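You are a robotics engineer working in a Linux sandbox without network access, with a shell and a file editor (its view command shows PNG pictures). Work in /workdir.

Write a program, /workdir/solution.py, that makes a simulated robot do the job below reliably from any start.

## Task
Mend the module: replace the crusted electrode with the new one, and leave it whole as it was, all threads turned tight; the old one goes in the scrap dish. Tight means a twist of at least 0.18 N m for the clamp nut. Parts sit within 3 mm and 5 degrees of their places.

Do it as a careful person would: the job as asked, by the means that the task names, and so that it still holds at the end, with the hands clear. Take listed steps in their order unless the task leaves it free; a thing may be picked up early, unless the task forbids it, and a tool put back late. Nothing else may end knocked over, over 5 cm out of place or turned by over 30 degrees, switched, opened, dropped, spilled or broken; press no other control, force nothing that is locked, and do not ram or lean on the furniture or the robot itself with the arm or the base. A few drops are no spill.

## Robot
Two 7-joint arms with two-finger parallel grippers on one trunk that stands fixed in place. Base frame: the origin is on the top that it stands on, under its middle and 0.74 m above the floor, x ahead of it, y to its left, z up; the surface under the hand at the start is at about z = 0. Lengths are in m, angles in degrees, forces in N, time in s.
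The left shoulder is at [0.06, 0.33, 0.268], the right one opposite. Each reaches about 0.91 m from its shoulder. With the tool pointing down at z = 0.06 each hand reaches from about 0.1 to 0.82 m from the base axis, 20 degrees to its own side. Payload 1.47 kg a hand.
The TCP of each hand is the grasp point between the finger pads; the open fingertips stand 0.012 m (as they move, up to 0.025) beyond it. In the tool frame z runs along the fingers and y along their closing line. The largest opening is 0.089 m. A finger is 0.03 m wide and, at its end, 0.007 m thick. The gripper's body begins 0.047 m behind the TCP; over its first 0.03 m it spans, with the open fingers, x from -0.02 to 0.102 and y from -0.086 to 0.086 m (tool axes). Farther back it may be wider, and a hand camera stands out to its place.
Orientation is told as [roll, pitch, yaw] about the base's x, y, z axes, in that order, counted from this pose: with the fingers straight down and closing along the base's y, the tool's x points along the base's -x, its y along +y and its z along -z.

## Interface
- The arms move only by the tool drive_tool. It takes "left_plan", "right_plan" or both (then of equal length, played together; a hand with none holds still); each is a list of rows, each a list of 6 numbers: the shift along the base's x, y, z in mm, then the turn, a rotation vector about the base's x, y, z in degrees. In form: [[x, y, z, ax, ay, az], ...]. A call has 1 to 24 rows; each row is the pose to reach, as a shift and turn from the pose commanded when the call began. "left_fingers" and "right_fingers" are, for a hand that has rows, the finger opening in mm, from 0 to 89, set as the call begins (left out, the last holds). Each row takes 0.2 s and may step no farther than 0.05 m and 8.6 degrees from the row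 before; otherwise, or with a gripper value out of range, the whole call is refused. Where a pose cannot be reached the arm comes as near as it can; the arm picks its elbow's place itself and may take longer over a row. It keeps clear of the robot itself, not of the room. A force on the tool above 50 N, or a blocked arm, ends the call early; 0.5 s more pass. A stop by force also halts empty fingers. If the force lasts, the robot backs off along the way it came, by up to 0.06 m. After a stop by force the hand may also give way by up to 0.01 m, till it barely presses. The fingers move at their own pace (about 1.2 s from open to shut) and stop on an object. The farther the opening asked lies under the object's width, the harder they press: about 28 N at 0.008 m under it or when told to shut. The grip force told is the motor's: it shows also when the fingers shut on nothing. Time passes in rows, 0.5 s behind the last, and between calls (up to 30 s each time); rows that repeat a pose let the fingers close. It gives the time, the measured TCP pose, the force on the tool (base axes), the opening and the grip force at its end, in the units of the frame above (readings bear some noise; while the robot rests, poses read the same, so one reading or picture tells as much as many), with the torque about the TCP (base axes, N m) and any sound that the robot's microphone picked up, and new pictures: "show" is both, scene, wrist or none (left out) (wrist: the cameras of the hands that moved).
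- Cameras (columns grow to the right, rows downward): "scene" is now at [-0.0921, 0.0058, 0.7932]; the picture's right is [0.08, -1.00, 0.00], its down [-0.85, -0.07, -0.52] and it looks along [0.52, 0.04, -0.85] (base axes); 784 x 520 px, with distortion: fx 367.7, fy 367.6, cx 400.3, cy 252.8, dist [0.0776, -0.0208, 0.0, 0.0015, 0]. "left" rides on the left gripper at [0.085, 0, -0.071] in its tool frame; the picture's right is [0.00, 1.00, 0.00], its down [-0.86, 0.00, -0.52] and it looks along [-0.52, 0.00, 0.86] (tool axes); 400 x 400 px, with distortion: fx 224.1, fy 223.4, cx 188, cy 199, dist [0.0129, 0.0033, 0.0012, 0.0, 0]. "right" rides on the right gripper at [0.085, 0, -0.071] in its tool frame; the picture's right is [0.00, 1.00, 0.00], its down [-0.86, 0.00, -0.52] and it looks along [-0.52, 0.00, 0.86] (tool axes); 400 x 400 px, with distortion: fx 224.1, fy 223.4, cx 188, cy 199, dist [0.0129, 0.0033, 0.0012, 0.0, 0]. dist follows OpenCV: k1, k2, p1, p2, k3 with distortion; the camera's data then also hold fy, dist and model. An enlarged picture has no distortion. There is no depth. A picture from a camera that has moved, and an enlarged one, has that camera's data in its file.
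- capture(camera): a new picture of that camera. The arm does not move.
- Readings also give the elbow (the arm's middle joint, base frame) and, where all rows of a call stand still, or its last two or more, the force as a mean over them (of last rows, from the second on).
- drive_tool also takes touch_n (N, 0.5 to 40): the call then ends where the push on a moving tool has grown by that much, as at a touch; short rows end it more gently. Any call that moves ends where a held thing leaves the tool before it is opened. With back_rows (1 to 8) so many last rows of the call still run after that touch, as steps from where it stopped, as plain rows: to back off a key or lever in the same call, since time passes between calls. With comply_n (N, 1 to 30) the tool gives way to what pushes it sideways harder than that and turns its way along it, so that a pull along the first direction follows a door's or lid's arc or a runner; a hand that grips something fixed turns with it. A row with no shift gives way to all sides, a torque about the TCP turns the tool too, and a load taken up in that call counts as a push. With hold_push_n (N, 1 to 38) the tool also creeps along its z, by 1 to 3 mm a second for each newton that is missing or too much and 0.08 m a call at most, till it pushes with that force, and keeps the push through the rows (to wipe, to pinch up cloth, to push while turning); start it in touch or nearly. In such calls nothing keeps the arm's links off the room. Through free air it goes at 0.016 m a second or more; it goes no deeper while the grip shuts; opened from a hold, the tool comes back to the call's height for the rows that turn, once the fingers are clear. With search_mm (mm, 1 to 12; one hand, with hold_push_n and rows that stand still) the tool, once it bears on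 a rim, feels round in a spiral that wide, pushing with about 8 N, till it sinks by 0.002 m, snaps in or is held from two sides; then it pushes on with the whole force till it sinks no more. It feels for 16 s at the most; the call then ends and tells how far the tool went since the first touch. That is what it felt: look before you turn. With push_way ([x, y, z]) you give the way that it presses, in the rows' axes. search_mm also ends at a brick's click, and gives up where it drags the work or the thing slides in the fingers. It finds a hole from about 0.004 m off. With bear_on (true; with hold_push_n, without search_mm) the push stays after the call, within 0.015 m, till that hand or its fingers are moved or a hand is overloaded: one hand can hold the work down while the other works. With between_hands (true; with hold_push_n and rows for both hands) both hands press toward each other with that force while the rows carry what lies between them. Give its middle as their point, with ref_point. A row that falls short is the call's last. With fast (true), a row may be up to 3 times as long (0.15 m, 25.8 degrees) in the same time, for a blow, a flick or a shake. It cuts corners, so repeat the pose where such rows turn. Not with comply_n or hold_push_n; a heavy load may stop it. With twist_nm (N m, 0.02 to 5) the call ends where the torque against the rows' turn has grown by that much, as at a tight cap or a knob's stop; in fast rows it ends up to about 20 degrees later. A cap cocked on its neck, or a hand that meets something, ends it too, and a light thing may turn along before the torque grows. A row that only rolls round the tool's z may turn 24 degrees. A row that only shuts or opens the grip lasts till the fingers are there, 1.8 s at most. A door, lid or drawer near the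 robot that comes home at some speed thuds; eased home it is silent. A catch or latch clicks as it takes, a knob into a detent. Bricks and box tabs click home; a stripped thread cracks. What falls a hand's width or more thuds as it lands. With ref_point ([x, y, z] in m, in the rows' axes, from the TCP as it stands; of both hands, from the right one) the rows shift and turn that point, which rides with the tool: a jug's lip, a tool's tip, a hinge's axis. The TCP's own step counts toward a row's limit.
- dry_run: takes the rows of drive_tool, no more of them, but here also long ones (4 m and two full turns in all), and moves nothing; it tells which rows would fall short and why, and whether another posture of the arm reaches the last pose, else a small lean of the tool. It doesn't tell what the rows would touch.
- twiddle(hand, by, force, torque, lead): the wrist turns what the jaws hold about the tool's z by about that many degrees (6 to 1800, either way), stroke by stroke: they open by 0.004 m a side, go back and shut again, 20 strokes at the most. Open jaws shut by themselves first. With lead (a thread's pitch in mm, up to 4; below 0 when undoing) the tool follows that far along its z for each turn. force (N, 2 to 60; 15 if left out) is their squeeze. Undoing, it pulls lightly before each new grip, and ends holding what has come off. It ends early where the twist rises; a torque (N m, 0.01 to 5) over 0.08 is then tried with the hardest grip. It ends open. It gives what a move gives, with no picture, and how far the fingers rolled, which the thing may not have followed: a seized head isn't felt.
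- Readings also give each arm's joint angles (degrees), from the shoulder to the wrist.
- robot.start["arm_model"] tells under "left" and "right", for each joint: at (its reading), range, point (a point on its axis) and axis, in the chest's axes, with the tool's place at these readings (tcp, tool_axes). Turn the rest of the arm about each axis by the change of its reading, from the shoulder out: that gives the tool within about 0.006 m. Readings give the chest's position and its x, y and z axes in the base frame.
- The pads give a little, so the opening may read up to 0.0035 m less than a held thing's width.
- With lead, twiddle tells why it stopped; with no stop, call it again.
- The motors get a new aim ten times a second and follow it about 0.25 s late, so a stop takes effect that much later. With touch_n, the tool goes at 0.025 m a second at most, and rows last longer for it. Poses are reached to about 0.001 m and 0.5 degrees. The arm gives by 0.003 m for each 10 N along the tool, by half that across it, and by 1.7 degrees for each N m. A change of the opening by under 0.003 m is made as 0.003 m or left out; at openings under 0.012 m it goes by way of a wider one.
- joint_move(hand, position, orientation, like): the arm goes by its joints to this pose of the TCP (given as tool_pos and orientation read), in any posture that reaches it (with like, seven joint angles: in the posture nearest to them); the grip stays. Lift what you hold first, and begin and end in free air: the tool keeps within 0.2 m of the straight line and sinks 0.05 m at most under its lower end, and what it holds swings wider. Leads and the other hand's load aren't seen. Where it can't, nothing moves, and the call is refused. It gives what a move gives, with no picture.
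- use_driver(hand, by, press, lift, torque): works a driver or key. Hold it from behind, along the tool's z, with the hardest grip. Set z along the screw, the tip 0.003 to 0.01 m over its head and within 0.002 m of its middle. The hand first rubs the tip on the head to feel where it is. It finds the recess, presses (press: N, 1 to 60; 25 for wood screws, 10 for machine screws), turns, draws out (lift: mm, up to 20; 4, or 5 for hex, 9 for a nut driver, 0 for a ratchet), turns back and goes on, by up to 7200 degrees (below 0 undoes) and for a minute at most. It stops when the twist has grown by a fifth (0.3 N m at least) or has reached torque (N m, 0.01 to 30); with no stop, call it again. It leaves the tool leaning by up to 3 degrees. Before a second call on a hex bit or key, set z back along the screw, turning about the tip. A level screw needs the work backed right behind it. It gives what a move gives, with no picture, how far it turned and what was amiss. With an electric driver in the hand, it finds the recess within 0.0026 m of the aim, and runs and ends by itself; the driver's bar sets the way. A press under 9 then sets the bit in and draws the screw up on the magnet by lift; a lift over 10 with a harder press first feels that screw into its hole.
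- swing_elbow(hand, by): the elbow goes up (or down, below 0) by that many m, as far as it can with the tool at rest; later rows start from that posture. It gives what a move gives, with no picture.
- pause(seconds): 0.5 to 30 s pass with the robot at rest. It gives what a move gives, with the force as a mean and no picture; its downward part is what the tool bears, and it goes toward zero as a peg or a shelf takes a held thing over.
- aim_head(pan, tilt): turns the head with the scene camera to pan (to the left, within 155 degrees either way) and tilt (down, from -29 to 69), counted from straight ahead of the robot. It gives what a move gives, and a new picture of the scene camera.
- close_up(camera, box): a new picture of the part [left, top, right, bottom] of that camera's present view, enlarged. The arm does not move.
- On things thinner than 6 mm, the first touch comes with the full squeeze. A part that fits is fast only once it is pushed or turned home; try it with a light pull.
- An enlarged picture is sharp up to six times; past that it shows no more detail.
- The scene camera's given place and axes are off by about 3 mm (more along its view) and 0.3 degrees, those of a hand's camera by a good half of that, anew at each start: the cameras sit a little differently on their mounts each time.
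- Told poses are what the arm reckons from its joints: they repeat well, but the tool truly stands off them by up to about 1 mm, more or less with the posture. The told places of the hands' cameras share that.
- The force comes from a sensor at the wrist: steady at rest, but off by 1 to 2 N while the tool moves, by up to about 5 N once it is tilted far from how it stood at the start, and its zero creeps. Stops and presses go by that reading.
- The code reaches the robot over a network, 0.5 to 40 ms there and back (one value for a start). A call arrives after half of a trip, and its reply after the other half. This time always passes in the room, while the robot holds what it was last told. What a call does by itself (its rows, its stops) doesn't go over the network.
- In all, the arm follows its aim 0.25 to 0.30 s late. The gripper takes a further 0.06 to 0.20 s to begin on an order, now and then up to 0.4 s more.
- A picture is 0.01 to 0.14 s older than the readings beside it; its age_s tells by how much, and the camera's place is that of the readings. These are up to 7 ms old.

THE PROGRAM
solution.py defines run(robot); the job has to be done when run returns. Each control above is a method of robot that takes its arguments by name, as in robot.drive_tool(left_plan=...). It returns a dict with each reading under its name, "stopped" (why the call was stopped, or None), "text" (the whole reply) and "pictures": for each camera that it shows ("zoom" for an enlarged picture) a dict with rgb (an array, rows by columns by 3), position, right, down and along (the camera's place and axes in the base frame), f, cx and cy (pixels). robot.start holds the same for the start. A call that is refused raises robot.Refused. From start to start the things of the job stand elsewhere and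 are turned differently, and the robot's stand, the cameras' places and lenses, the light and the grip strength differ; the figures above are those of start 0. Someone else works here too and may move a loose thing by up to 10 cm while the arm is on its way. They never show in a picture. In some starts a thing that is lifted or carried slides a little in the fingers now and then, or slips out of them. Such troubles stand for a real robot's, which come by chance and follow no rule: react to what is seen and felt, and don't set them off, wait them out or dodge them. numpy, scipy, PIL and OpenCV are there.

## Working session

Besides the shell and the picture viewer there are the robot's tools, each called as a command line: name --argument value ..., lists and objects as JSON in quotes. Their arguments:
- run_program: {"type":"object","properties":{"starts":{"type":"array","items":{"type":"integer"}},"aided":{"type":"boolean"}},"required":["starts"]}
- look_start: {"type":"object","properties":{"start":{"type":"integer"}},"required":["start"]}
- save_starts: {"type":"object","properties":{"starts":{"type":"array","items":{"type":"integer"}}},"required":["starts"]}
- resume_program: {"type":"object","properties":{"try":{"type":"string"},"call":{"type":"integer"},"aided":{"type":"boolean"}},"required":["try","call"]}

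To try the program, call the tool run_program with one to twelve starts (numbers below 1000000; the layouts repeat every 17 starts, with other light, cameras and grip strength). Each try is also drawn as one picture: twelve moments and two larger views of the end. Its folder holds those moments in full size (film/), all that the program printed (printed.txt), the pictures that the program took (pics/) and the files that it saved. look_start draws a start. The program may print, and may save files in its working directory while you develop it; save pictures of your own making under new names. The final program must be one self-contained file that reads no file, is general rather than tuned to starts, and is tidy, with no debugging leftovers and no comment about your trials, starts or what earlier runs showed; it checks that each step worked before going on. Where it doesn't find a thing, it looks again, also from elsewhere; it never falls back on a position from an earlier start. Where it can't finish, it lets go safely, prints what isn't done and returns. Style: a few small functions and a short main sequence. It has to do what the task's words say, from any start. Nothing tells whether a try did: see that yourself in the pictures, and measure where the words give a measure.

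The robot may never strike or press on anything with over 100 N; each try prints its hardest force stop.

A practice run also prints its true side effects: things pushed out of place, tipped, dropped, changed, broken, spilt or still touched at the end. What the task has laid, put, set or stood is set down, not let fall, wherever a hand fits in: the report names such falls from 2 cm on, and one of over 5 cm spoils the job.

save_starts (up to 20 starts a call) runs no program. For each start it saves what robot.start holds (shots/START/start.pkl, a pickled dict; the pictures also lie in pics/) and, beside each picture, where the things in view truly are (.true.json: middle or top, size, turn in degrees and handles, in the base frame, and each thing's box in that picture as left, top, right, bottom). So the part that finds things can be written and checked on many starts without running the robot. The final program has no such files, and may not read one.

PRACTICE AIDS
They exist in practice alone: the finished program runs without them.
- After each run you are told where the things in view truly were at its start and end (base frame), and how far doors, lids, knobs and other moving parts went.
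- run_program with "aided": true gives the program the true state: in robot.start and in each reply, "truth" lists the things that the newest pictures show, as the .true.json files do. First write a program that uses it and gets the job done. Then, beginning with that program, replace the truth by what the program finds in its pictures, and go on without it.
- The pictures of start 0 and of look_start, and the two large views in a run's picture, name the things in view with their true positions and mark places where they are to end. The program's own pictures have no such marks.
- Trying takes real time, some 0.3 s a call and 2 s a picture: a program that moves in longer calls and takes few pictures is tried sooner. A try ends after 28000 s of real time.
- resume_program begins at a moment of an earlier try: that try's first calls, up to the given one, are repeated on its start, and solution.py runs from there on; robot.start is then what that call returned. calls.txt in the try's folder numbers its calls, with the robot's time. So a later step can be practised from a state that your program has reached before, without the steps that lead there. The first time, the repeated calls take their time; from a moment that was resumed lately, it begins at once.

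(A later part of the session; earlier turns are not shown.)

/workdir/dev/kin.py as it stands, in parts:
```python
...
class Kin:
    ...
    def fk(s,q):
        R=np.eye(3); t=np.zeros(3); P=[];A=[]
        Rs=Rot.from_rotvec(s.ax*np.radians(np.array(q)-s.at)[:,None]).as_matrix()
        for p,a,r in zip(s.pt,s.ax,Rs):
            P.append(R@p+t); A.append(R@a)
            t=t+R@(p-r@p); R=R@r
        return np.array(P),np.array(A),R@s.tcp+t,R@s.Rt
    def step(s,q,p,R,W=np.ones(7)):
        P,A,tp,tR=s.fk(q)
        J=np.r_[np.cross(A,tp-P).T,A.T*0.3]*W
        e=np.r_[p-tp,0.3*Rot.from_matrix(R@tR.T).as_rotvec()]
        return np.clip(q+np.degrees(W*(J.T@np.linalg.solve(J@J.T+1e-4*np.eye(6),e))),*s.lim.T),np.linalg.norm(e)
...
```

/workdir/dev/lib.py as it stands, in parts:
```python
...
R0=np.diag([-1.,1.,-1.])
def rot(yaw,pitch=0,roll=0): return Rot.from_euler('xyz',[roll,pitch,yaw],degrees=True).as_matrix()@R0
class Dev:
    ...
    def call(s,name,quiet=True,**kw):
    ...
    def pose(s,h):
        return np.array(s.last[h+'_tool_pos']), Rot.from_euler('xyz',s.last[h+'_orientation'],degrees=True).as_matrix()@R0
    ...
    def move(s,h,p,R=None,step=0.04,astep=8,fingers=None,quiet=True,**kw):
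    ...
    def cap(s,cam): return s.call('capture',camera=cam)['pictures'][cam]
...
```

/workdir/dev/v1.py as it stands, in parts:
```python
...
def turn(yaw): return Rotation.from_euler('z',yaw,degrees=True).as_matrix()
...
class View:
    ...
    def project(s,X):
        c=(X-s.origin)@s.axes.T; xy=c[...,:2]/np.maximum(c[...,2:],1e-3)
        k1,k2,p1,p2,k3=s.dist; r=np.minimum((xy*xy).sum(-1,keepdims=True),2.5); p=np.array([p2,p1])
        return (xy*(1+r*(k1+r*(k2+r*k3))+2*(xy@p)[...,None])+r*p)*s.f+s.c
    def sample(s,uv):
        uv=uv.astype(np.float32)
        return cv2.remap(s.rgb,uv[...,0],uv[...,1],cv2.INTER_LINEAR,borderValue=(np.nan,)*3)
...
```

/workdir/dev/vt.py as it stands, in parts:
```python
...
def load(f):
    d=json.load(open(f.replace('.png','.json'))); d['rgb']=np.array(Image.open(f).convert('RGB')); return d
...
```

View /tmp/m.png

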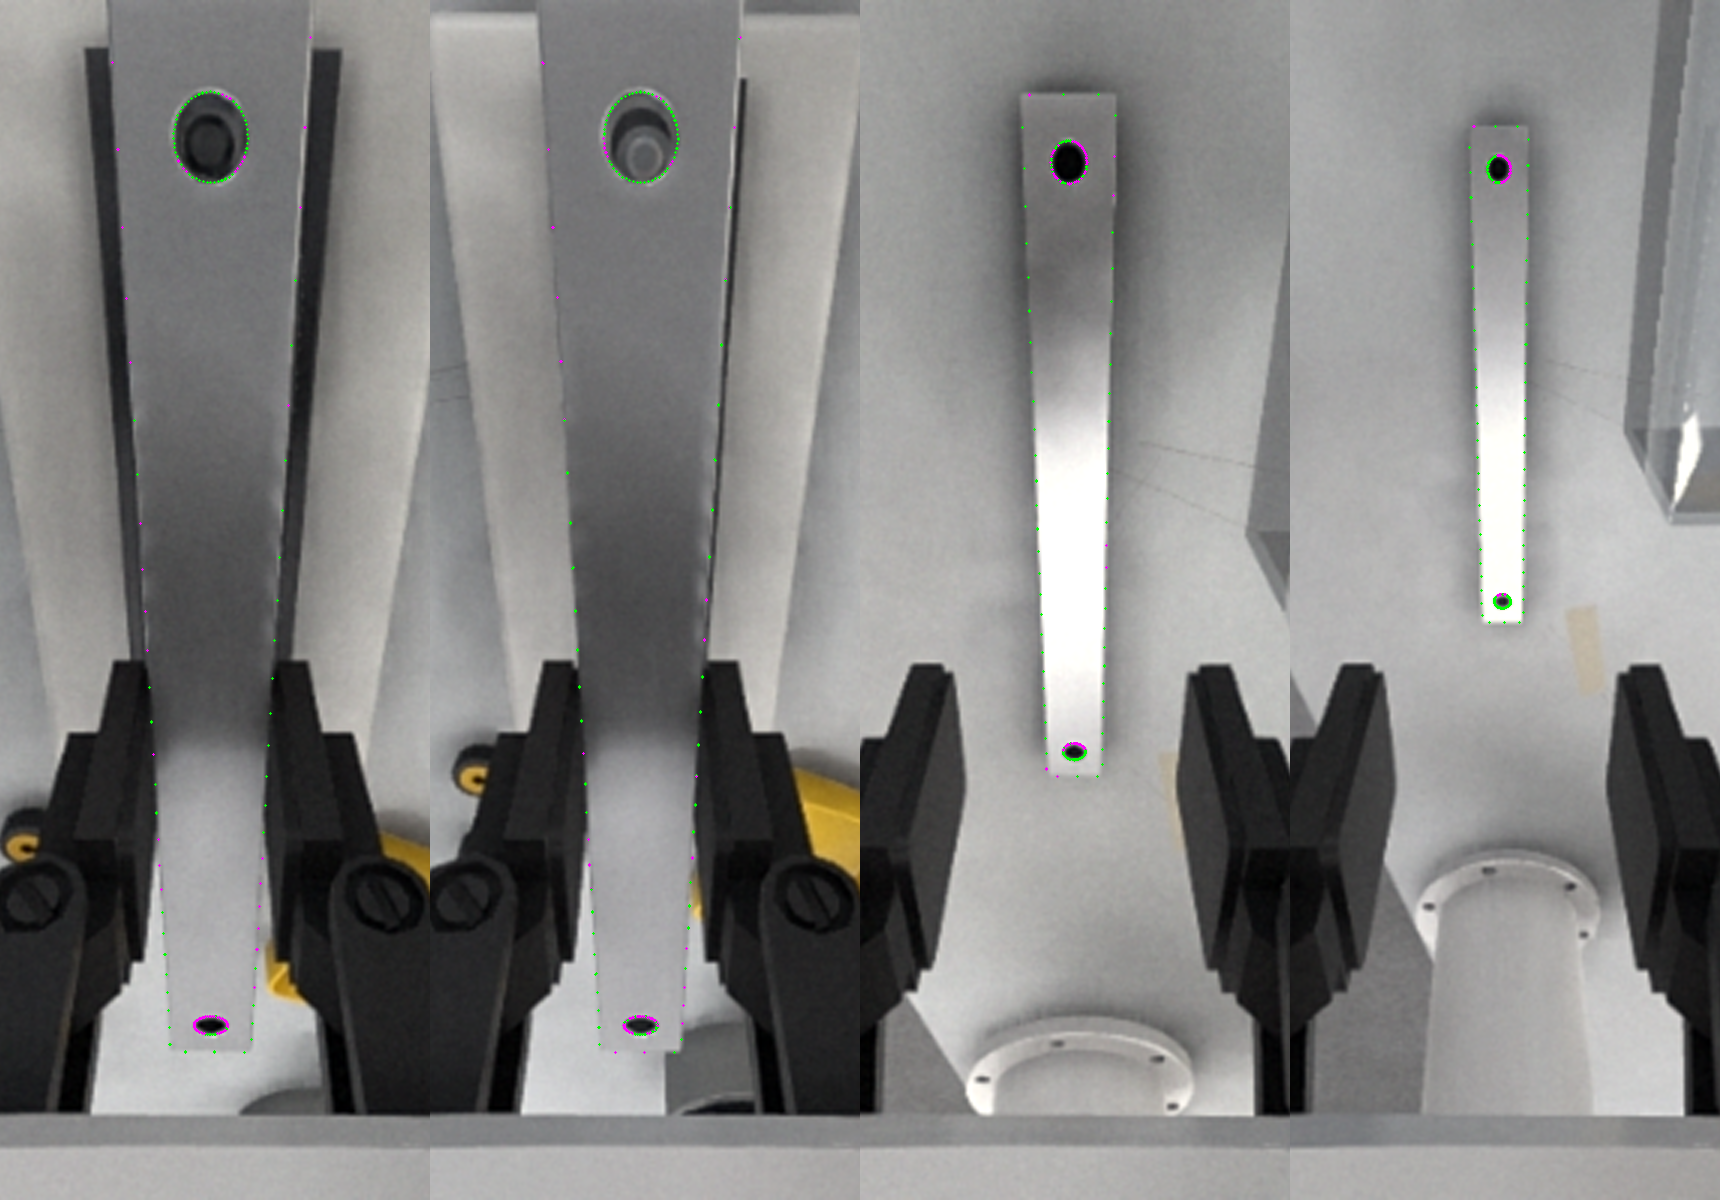

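```bash
cd /workdir; cat > dev/e8.py <<'E'
def solve(K,h,p,R):
    sg=-1 if h=='left' else 1; sh=K.fk([0]*7)[0][0]; a=np.degrees(np.arctan2(p[1]-sh[1],p[0]-sh[0]))
    yaw=np.degrees(np.arctan2(-R[0,1],R[1,1])); q=np.array([sg*a,10,0,100,0,70,-sg*((yaw-a)%360-180)])
    for _ in range(15): q,e=K.step(q,np.array(p),R,np.array([1,1,0,1,1,1,1.]))
    return q,e
def run(robot):
    np.set_printoptions(precision=1,suppress=True,linewidth=150)
    D=Dev(robot); Ks={h:Kin(robot.start['arm_model'][h]) for h in ('left','right')}
    def jm(h,p,R):
        q,e=solve(Ks[h],h,p,R); t=D.last['time']
        try: r=D.call('joint_move',hand=h,position=list(p),orientation=list(Rot.from_matrix(R@R0.T).as_euler('xyz',degrees=True)),like=list(q))
        except robot.Refused as x: print('refused',p,q,x); return
        P,Q=D.pose(h); print(h,p,'dt %.1f'%(D.last['time']-t),'err',(P-p)*1000,(Rot.from_matrix(Q@R.T).as_rotvec(degrees=True)*10),'dq',np.array(D.last[h+'_joint angles'])-q,'q',q.round(0),'e %.4f'%e)
    for h in ('left','right'): D.move(h,[*D.pose(h)[0][:2],0.43])
    jm('left',[0.36,0.33,0.45],rot(-90)); jm('right',[0.36,-0.33,0.45],rot(90))
    jm('left',[0.48,0.1,0.25],rot(170)); jm('left',[0.48,0.1,0.25],rot(-20)); jm('left',[0.48,0.1,0.25],rot(0)); jm('left',[0.483,0.1,0.25],rot(0)); jm('left',[0.483,0.101,0.249],rot(0));jm('left',[0.3,0.33,0.2],rot(180))
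    def dry(h,p,R,tag):
        P,Q=D.pose(h); r=robot.dry_run(**{h+'_plan':[list(np.r_[(np.array(p)-P)*1000,Rot.from_matrix(R@Q.T).as_rotvec(degrees=True)])]})
        print(tag,r['text'].replace('\n',' ')[:150])
    for r in (0.2,0.18,0.16,0.135): dry('left',[0.06+r,0.33,0.05],rot(180),f'r{r}')
    for t in (20,35): dry('left',[0.06+0.12,0.33,0.05],Rot.from_euler('y',t,degrees=True).as_matrix()@rot(180),f'tilt{t}')
    jm('left',[0.3,0.33,0.2],rot(10))
    for r in (0.24,0.22,0.2,0.18): dry('left',[0.06+r,0.33,0.14],rot(10),f'in r{r}')
    jm('right',[0.25,0,0.2],rot(0))
    for r in (0.19,0.17,0.15,0.13): dry('right',[r,0,0.14],rot(0),f'trunk cam {r}')
    jm('right',[0.25,0,0.2],rot(90))
    for r in (0.15,0.13,0.11,0.09): dry('right',[r,0,0.14],rot(90),f'trunk side {r}')
    jm('left',[0.36,0.33,0.45],rot(-90)); jm('right',[0.25,0.3,0.2],rot(180))
    for r in (0.14,0.12,0.1): dry('right',[0.06+r,0.34,0.05],rot(180),f'base {r}')
    jm('right',[0.25,0.3,0.2],rot(-90))
    for r in (0.18,0.16,0.14,0.12): dry('right',[0.06+r,0.34,0.05],rot(-90),f'base side {r}')
E
(cat dev/lib.py; sed -n '/^class Kin/,/^if __name__/p' dev/kin.py | sed '$d'; cat dev/e8.py) > solution.py; python3 - <<'E'
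import json,glob
for s in range(17):
    t=json.load(open(f'/workdir/shots/{s}/pics/000_scene.true.json')) if False else None
print(glob.glob('/workdir/shots/14/*'),glob.glob('/workdir/shots/14/pics/*'))
E
```

```text
['/workdir/shots/14/start.pkl', '/workdir/shots/14/pics'] ['/workdir/shots/14/pics/000_scene.png', '/workdir/shots/14/pics/000_left.json', '/workdir/shots/14/pics/000_left.png', '/workdir/shots/14/pics/000_scene.json', '/workdir/shots/14/pics/000_scene.true.json', '/workdir/shots/14/pics/000_right.true.json', '/workdir/shots/14/pics/000_right.png', '/workdir/shots/14/pics/000_left.true.json', '/workdir/shots/14/pics/000_right.json']
```

run_program --starts '[0]' --aided true

```text
start 0: the program ran to its end; ended at 52 s after 41 calls; force stops 0; side effects: none; picture: runs/013_start0/film.png
truly, at the start (base frame, m): electrode module middle [0.478, -0.039, 0.061], turned 167.0 degrees; sodium electrode middle [0.533, -0.051, 0.076], turned 167.0 degrees; new electrode middle [0.732, 0.093, 0.023], turned -27.0 degrees; chloride electrode middle [0.478, -0.039, 0.076], turned 167.0 degrees; calcium electrode middle [0.451, -0.033, 0.076], turned 167.0 degrees; reference electrode middle [0.424, -0.027, 0.076], turned 167.0 degrees; clamp bar middle [0.478, -0.039, 0.105], turned 167.0 degrees; clamp nut middle [0.564, -0.058, 0.119], turned 167.0 degrees; clamp nut middle [0.392, -0.02, 0.119], turned 167.0 degrees; electrode cover middle [0.478, -0.039, 0.1], turned 167.0 degrees; crusted electrode middle [0.506, -0.045, 0.076], turned 167.0 degrees; dish top [0.226, -0.074, 0.004], turned 142.0 degrees; module leaflet middle [0.558, -0.283, 0.133], turned -166.0 degrees; scrap dish middle [0.226, -0.074, 0.013], turned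 142.0 degrees
truly, at the end (base frame, m): electrode module middle [0.478, -0.039, 0.061], turned 167.0 degrees; sodium electrode middle [0.533, -0.051, 0.076], turned 167.0 degrees; new electrode middle [0.732, 0.093, 0.023], turned -27.0 degrees; chloride electrode middle [0.478, -0.039, 0.076], turned 167.0 degrees; calcium electrode middle [0.451, -0.033, 0.076], turned 167.0 degrees; reference electrode middle [0.424, -0.027, 0.076], turned 167.0 degrees; clamp bar middle [0.478, -0.039, 0.105], turned 167.0 degrees; clamp nut middle [0.564, -0.058, 0.119], turned 167.0 degrees; clamp nut middle [0.392, -0.02, 0.119], turned 167.0 degrees; electrode cover middle [0.478, -0.039, 0.1], turned 167.0 degrees; crusted electrode middle [0.506, -0.045, 0.076], turned 167.0 degrees; dish top [0.226, -0.074, 0.004], turned 142.0 degrees; scrap dish middle [0.226, -0.074, 0.013], turned 142.0 degrees
very row is in reach
r0.16 left hand would fall short: row 1 (row 1: joint 2, 4 at its end (1 is at the shoulder); short by 0.011 m and 0.0 degrees; another posture of the arm r
r0.135 left hand would fall short: row 1 (row 1: joint 2, 4 at its end (1 is at the shoulder); short by 0.034 m and 0.0 degrees; another posture of the arm r
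tilt20 every row is in reach
tilt35 every row is in reach
left [0.3, 0.33, 0.2] dt 4.0 err [ 0.2  0.4 -0.4] [-0.8 -1.2 -1. ] dq [ 2.5 -0.1 -2.4  0.1 -1.8 -0.1  1.5] q [   0.  -48.    0.  160.   -0.   68. -170.] e 0.0000
in r0.24 every row is in reach
in r0.22 every row is in reach
in r0.2 every row is in reach
in r0.18 every row is in reach
right [0.25, 0, 0.2] dt 4.9 err [-0.4 -0.2 -0.3] [-1.  1.  1.] dq [-2.9  0.1  2.8 -0.   0.8  0.1 -0.8] q [  60.  -15.    0.  138.    0.   58. -120.] e 0.0000
trunk cam 0.19 every row is in reach
trunk cam 0.17 every row is in reach
trunk cam 0.15 every row is in reach
trunk cam 0.13 every row is in reach
right [0.25, 0, 0.2] dt 6.0 err [ 0.  -0.2 -0.3] [ 1. -2. -0.] dq [-4.3 -0.1  4.1  0.2  1.1 -0.2 -0.9] q [ 60. -15.   0. 138.   0.  58. 150.] e 0.0000
trunk side 0.15 every row is in reach
trunk side 0.13 every row is in reach
trunk side 0.11 every row is in reach
trunk side 0.09 every row is in reach
left [0.36, 0.33, 0.45] dt 5.8 err [-0.3  0.1 -0.4] [ 1. -2. -0.] dq [-1.9 -0.2  1.2  0.1  0.5 -0.1 -0.7] q [ -0. -29.   0. 107.  -0. 102.  90.] e 0.0000
right [0.25, 0.3, 0.2] dt 2.2 err [ 0.1  0.4 -0.9] [-1.  2.  1.] dq [-0.3  0.3  0.3 -0.4 -0.1  0.2 -0. ] q [73. 41.  0. 64.  0. 76. 73.] e 0.0000
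base 0.14 every row is in reach
base 0.12 right hand would fall short: row 1 (row 1: the arm would meet the other arm; short by 0.021 m and 0.0 degrees; no clear posture reaches the last pose 
base 0.1 right hand would fall short: row 1 (row 1: the arm would meet the other arm; short by 0.05 m and 0.0 degrees; no clear posture reaches the last pose f
right [0.25, 0.3, 0.2] dt 2.6 err [ 0.   0.1 -0.5] [-1.  1. -0.] dq [-1.5  0.3  2.5 -0.3 -1.6  0.2  0.7] q [ 73.  41.   0.  64.   0.  76. -17.] e 0.0000
base side 0.18 every row is in reach
base side 0.16 every row is in reach
base side 0.14 right hand would fall short: row 1 (row 1: the arm would meet the robot's body; short by 0.057 m and 0.0 degrees; no clear posture reaches the last po
base side 0.12 right hand would fall short: row 1 (row 1: the arm would meet the other arm; short by 0.088 m and 0.0 degrees; no clear posture reaches the last pose
```

```bash
cd /workdir; head -12 runs/013_start0/printed.txt; cat shots/14/pics/000_scene.true.json | head -c 900
```

```text
left [0.36, 0.33, 0.45] dt 5.4 err [-0.2  0.4 -0.2] [0. 0. 0.] dq [ 0.2 -0.  -0.1  0.  -0.1 -0.   0.1] q [ -0. -29.   0. 107.  -0. 102.  90.] e 0.0000
right [0.36, -0.33, 0.45] dt 5.2 err [0.  0.5 0.3] [0. 0. 1.] dq [-2.6 -0.   1.7 -0.2  0.8  0.1 -1. ] q [  0. -29.   0. 107.   0. 102.  90.] e 0.0000
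left [0.48, 0.1, 0.25] dt 2.1 err [ 0.1 -1.  -0.4] [-1.2 -0.8 -1. ] dq [-8.1  0.   8.3  0.  -0.1 -0.2  0.1] q [ 29.   1.   0. 112.  -0.  67.  19.] e 0.0000
left [0.48, 0.1, 0.25] dt 4.5 err [-0.3 -0.2  0.1] [ 0.3  0.9 -3. ] dq [-10.5   0.   10.6  -0.2  -0.2   0.2  -0.1] q [  29.    1.    0.  112.   -0.   67. -171.] e 0.0000
left [0.48, 0.1, 0.25] dt 1.2 err [-0.3 -0.2  0.1] [ 0.  1. -1.] dq [-10.4   0.   10.5  -0.2  -0.2   0.2   0.1] q [  29.    1.    0.  112.   -0.   67. -151.] e 0.0000
left [0.483, 0.1, 0.25] dt 0.9 err [-0.3  0.   0. ] [ 0.  2. -2.] dq [-10.3   0.1  10.4  -0.2  -0.3   0.3   0.1] q [  29.    1.    0.  112.   -0.   67. -151.] e 0.0000
left [0.483, 0.101, 0.249] dt 1.0 err [0.  0.1 0.1] [ 0.  1. -2.] dq [-10.2   0.1  10.3  -0.1  -0.2   0.1  -0. ] q [  28.    1.    0.  112.   -0.   67. -152.] e 0.0000
left [0.3, 0.33, 0.2] dt 3.7 err [ 0.   0.5 -0.6] [ 2. -1.  2.] dq [-0.3 -0.1  0.3  0.1  0.1 -0.1  0.1] q [ -0. -48.   0. 160.  -0.  68.  -0.] e 0.0000
r0.2 every row is in reach
r0.18 every row is in reach
r0.16 left hand would fall short: row 1 (row 1: joint 2, 4 at its end (1 is at the shoulder); short by 0.011 m and 0.0 degrees; another posture of the arm r
r0.135 left hand would fall short: row 1 (row 1: joint 2, 4 at its end (1 is at the shoulder); short by 0.034 m and 0.0 degrees; another posture of the arm r
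{"time_s": 0.0, "things": [{"name": "electrode module", "centre": [0.475, 0.149, 0.061], "size": [0.24, 0.11, 0.122], "yaw": -156.0, "tilt": 0, "foot_top_z": [0.0, 0.122], "box": [391, 180, 435, 249]}, {"name": "sodium electrode", "centre": [0.526, 0.172, 0.076], "size": [0.022, 0.026, 0.046], "yaw": -156.0, "tilt": 0, "foot_top_z": [0.053, 0.099]}, {"name": "new electrode", "centre": [0.849, -0.05, 0.023], "size": [0.022, 0.026, 0.046], "yaw": -171.0, "tilt": 0, "foot_top_z": [0.0, 0.046], "box": [484, 140, 495, 155]}, {"name": "chloride electrode", "centre": [0.475, 0.149, 0.076], "size": [0.022, 0.026, 0.046], "yaw": -156.0, "tilt": 0, "foot_top_z": [0.053, 0.099]}, {"name": "calcium electrode", "centre": [0.45, 0.137, 0.076], "size": [0.022, 0.026, 0.046], "yaw": -156.0, "tilt": 0, "foot_top_z": [0.053, 0.099]}, {"name": "reference electrode", "centre": [0.424, 0.126, 0.076], "size":
```

```bash
cd /workdir; cat > /tmp/c.py <<'E'
import sys,glob,pickle; sys.path.insert(0,'dev')
from v1 import *
S={}
for f in sorted(glob.glob('runs/00[89]_start*/survey.pkl')):
    s=int(f.split('start')[1].split('/')[0]); S[s%17]=pickle.load(open(f,'rb'))
res=0.004; X,Y=np.meshgrid(np.arange(1.1,-0.3,-res),np.arange(0.8,-0.8,-res),indexing='ij'); G=np.stack([X,Y,0*X],-1)
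def px(p): return int((0.8-p[1])/res),int((1.1-p[0])/res)
ims=[]
for k in sorted(S):
    d=S[k]; v=View(d['scene']); im=np.nan_to_num(v.sample(v.project(G))); im=np.clip(im*170,0,255).astype(np.uint8)
    for y in (.33,-.33): cv2.circle(im,px((.06,y)),int(.7/res),(255,0,255),1); cv2.circle(im,px((.06,y)),int(.065/res),(255,0,255),1)
    cv2.putText(im,str(k),(5,25),0,.9,(255,255,0),2); ims.append(im)
ims+= [0*ims[0]]*(20-len(ims))
cv2.imwrite('/tmp/m.png',np.vstack([np.hstack(ims[i:i+5]) for i in range(0,20,5)])[...,::-1])
for s in range(17):
    import json; t={x['name']:x for c in ('scene','left','right') for x in json.load(open(f'shots/{s}/pics/000_{c}.true.json'))['things']}
    if 'electrode module' in t and 'crusted electrode' in t:
        m=t['electrode module']; u=turn(m['yaw'])[:,0]; print(s,round((np.array(t['crusted electrode']['centre'])-m['centre'])@u,3),end='; ')
E
python3 /tmp/c.py
```

```text
0 -0.029; 1 -0.028; 2 -0.028; 3 -0.027; 4 -0.028; 5 -0.028; 6 -0.027; 7 -0.027; 8 -0.028; 9 -0.028; 10 -0.028; 11 -0.028; 12 -0.028; 13 -0.028; 14 -0.028; 15 -0.028; 16 -0.028; 
```

View /tmp/m.png

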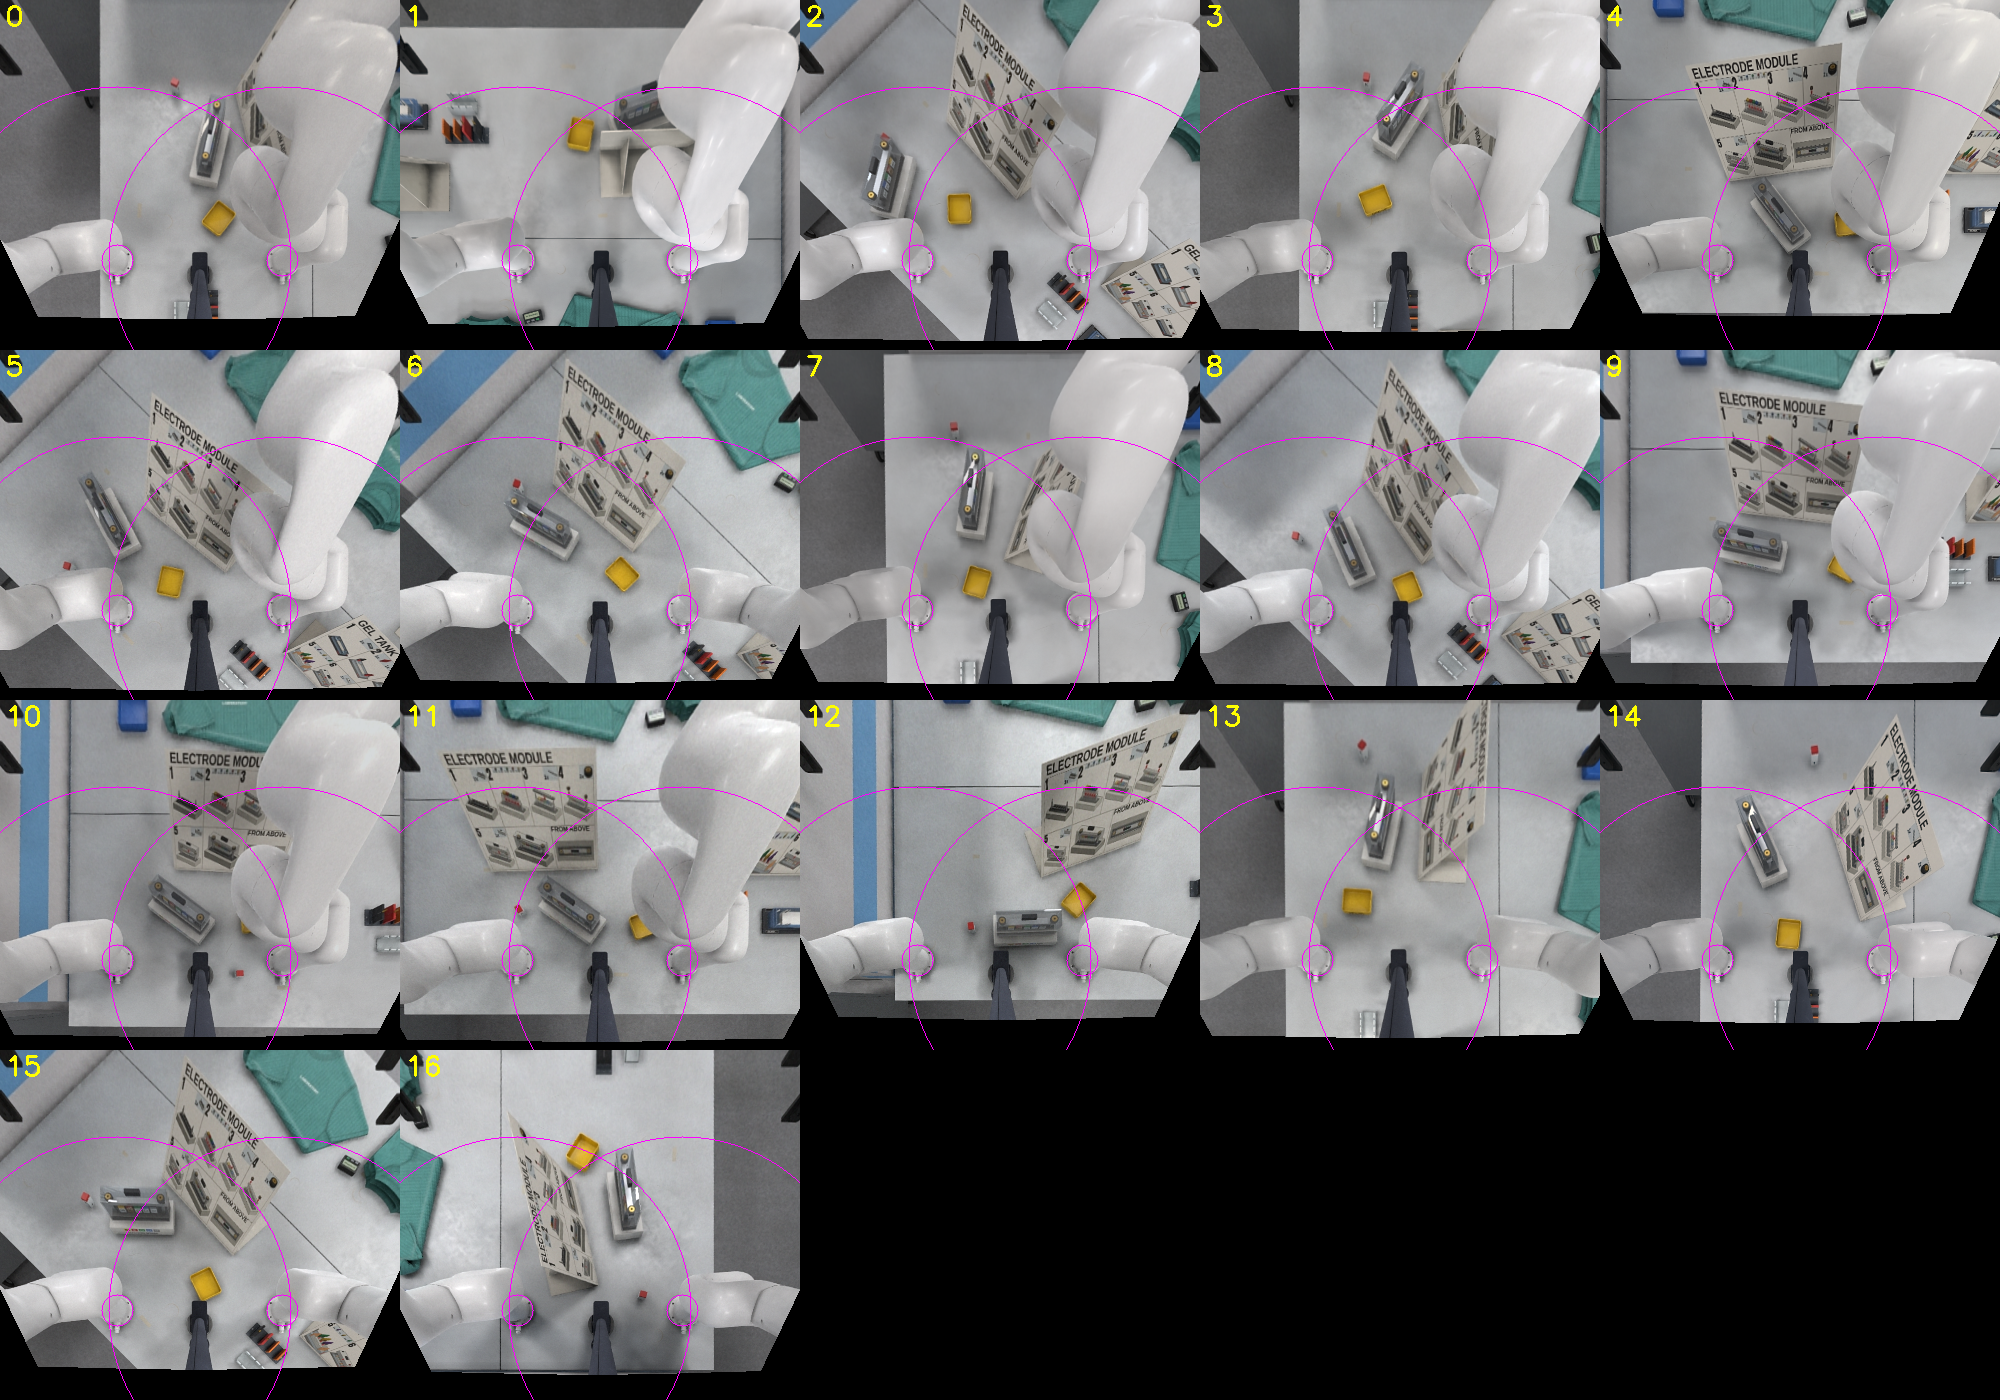

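```bash
cd /workdir; cat > dev/e9.py <<'E'
def run(robot):
    D=Dev(robot)
    for h in ('left','right'): D.move(h,[*D.pose(h)[0][:2],0.43])
    D.call('joint_move',hand='left',position=[0.36,0.30,0.45],orientation=[0,0,-90],like=[6,-29,0,107,0,102,96])
    D.call('joint_move',hand='right',position=[0.36,-0.30,0.45],orientation=[0,0,90],like=[6,-29,0,107,0,102,96])
    r=D.call('aim_head',pan=0,tilt=62); out={'scene':r['pictures']['scene']}; T={t['name']+str(t['centre']):t for t in (r['truth']['things'] if isinstance(r['truth'],dict) else r['truth'])}
    for h in ('left','right'):
        out[h]=D.cap(h); T.update({t['name']+str(t['centre']):t for t in (D.truth['things'] if isinstance(D.truth,dict) else D.truth)})
    out['truth']=list(T.values()); out['last']={k:v for k,v in D.last.items() if k!='pictures'}
    pickle.dump(out,open('survey.pkl','wb'))
E
cat dev/lib.py dev/e9.py > solution.py
```

```text
(no output)
```

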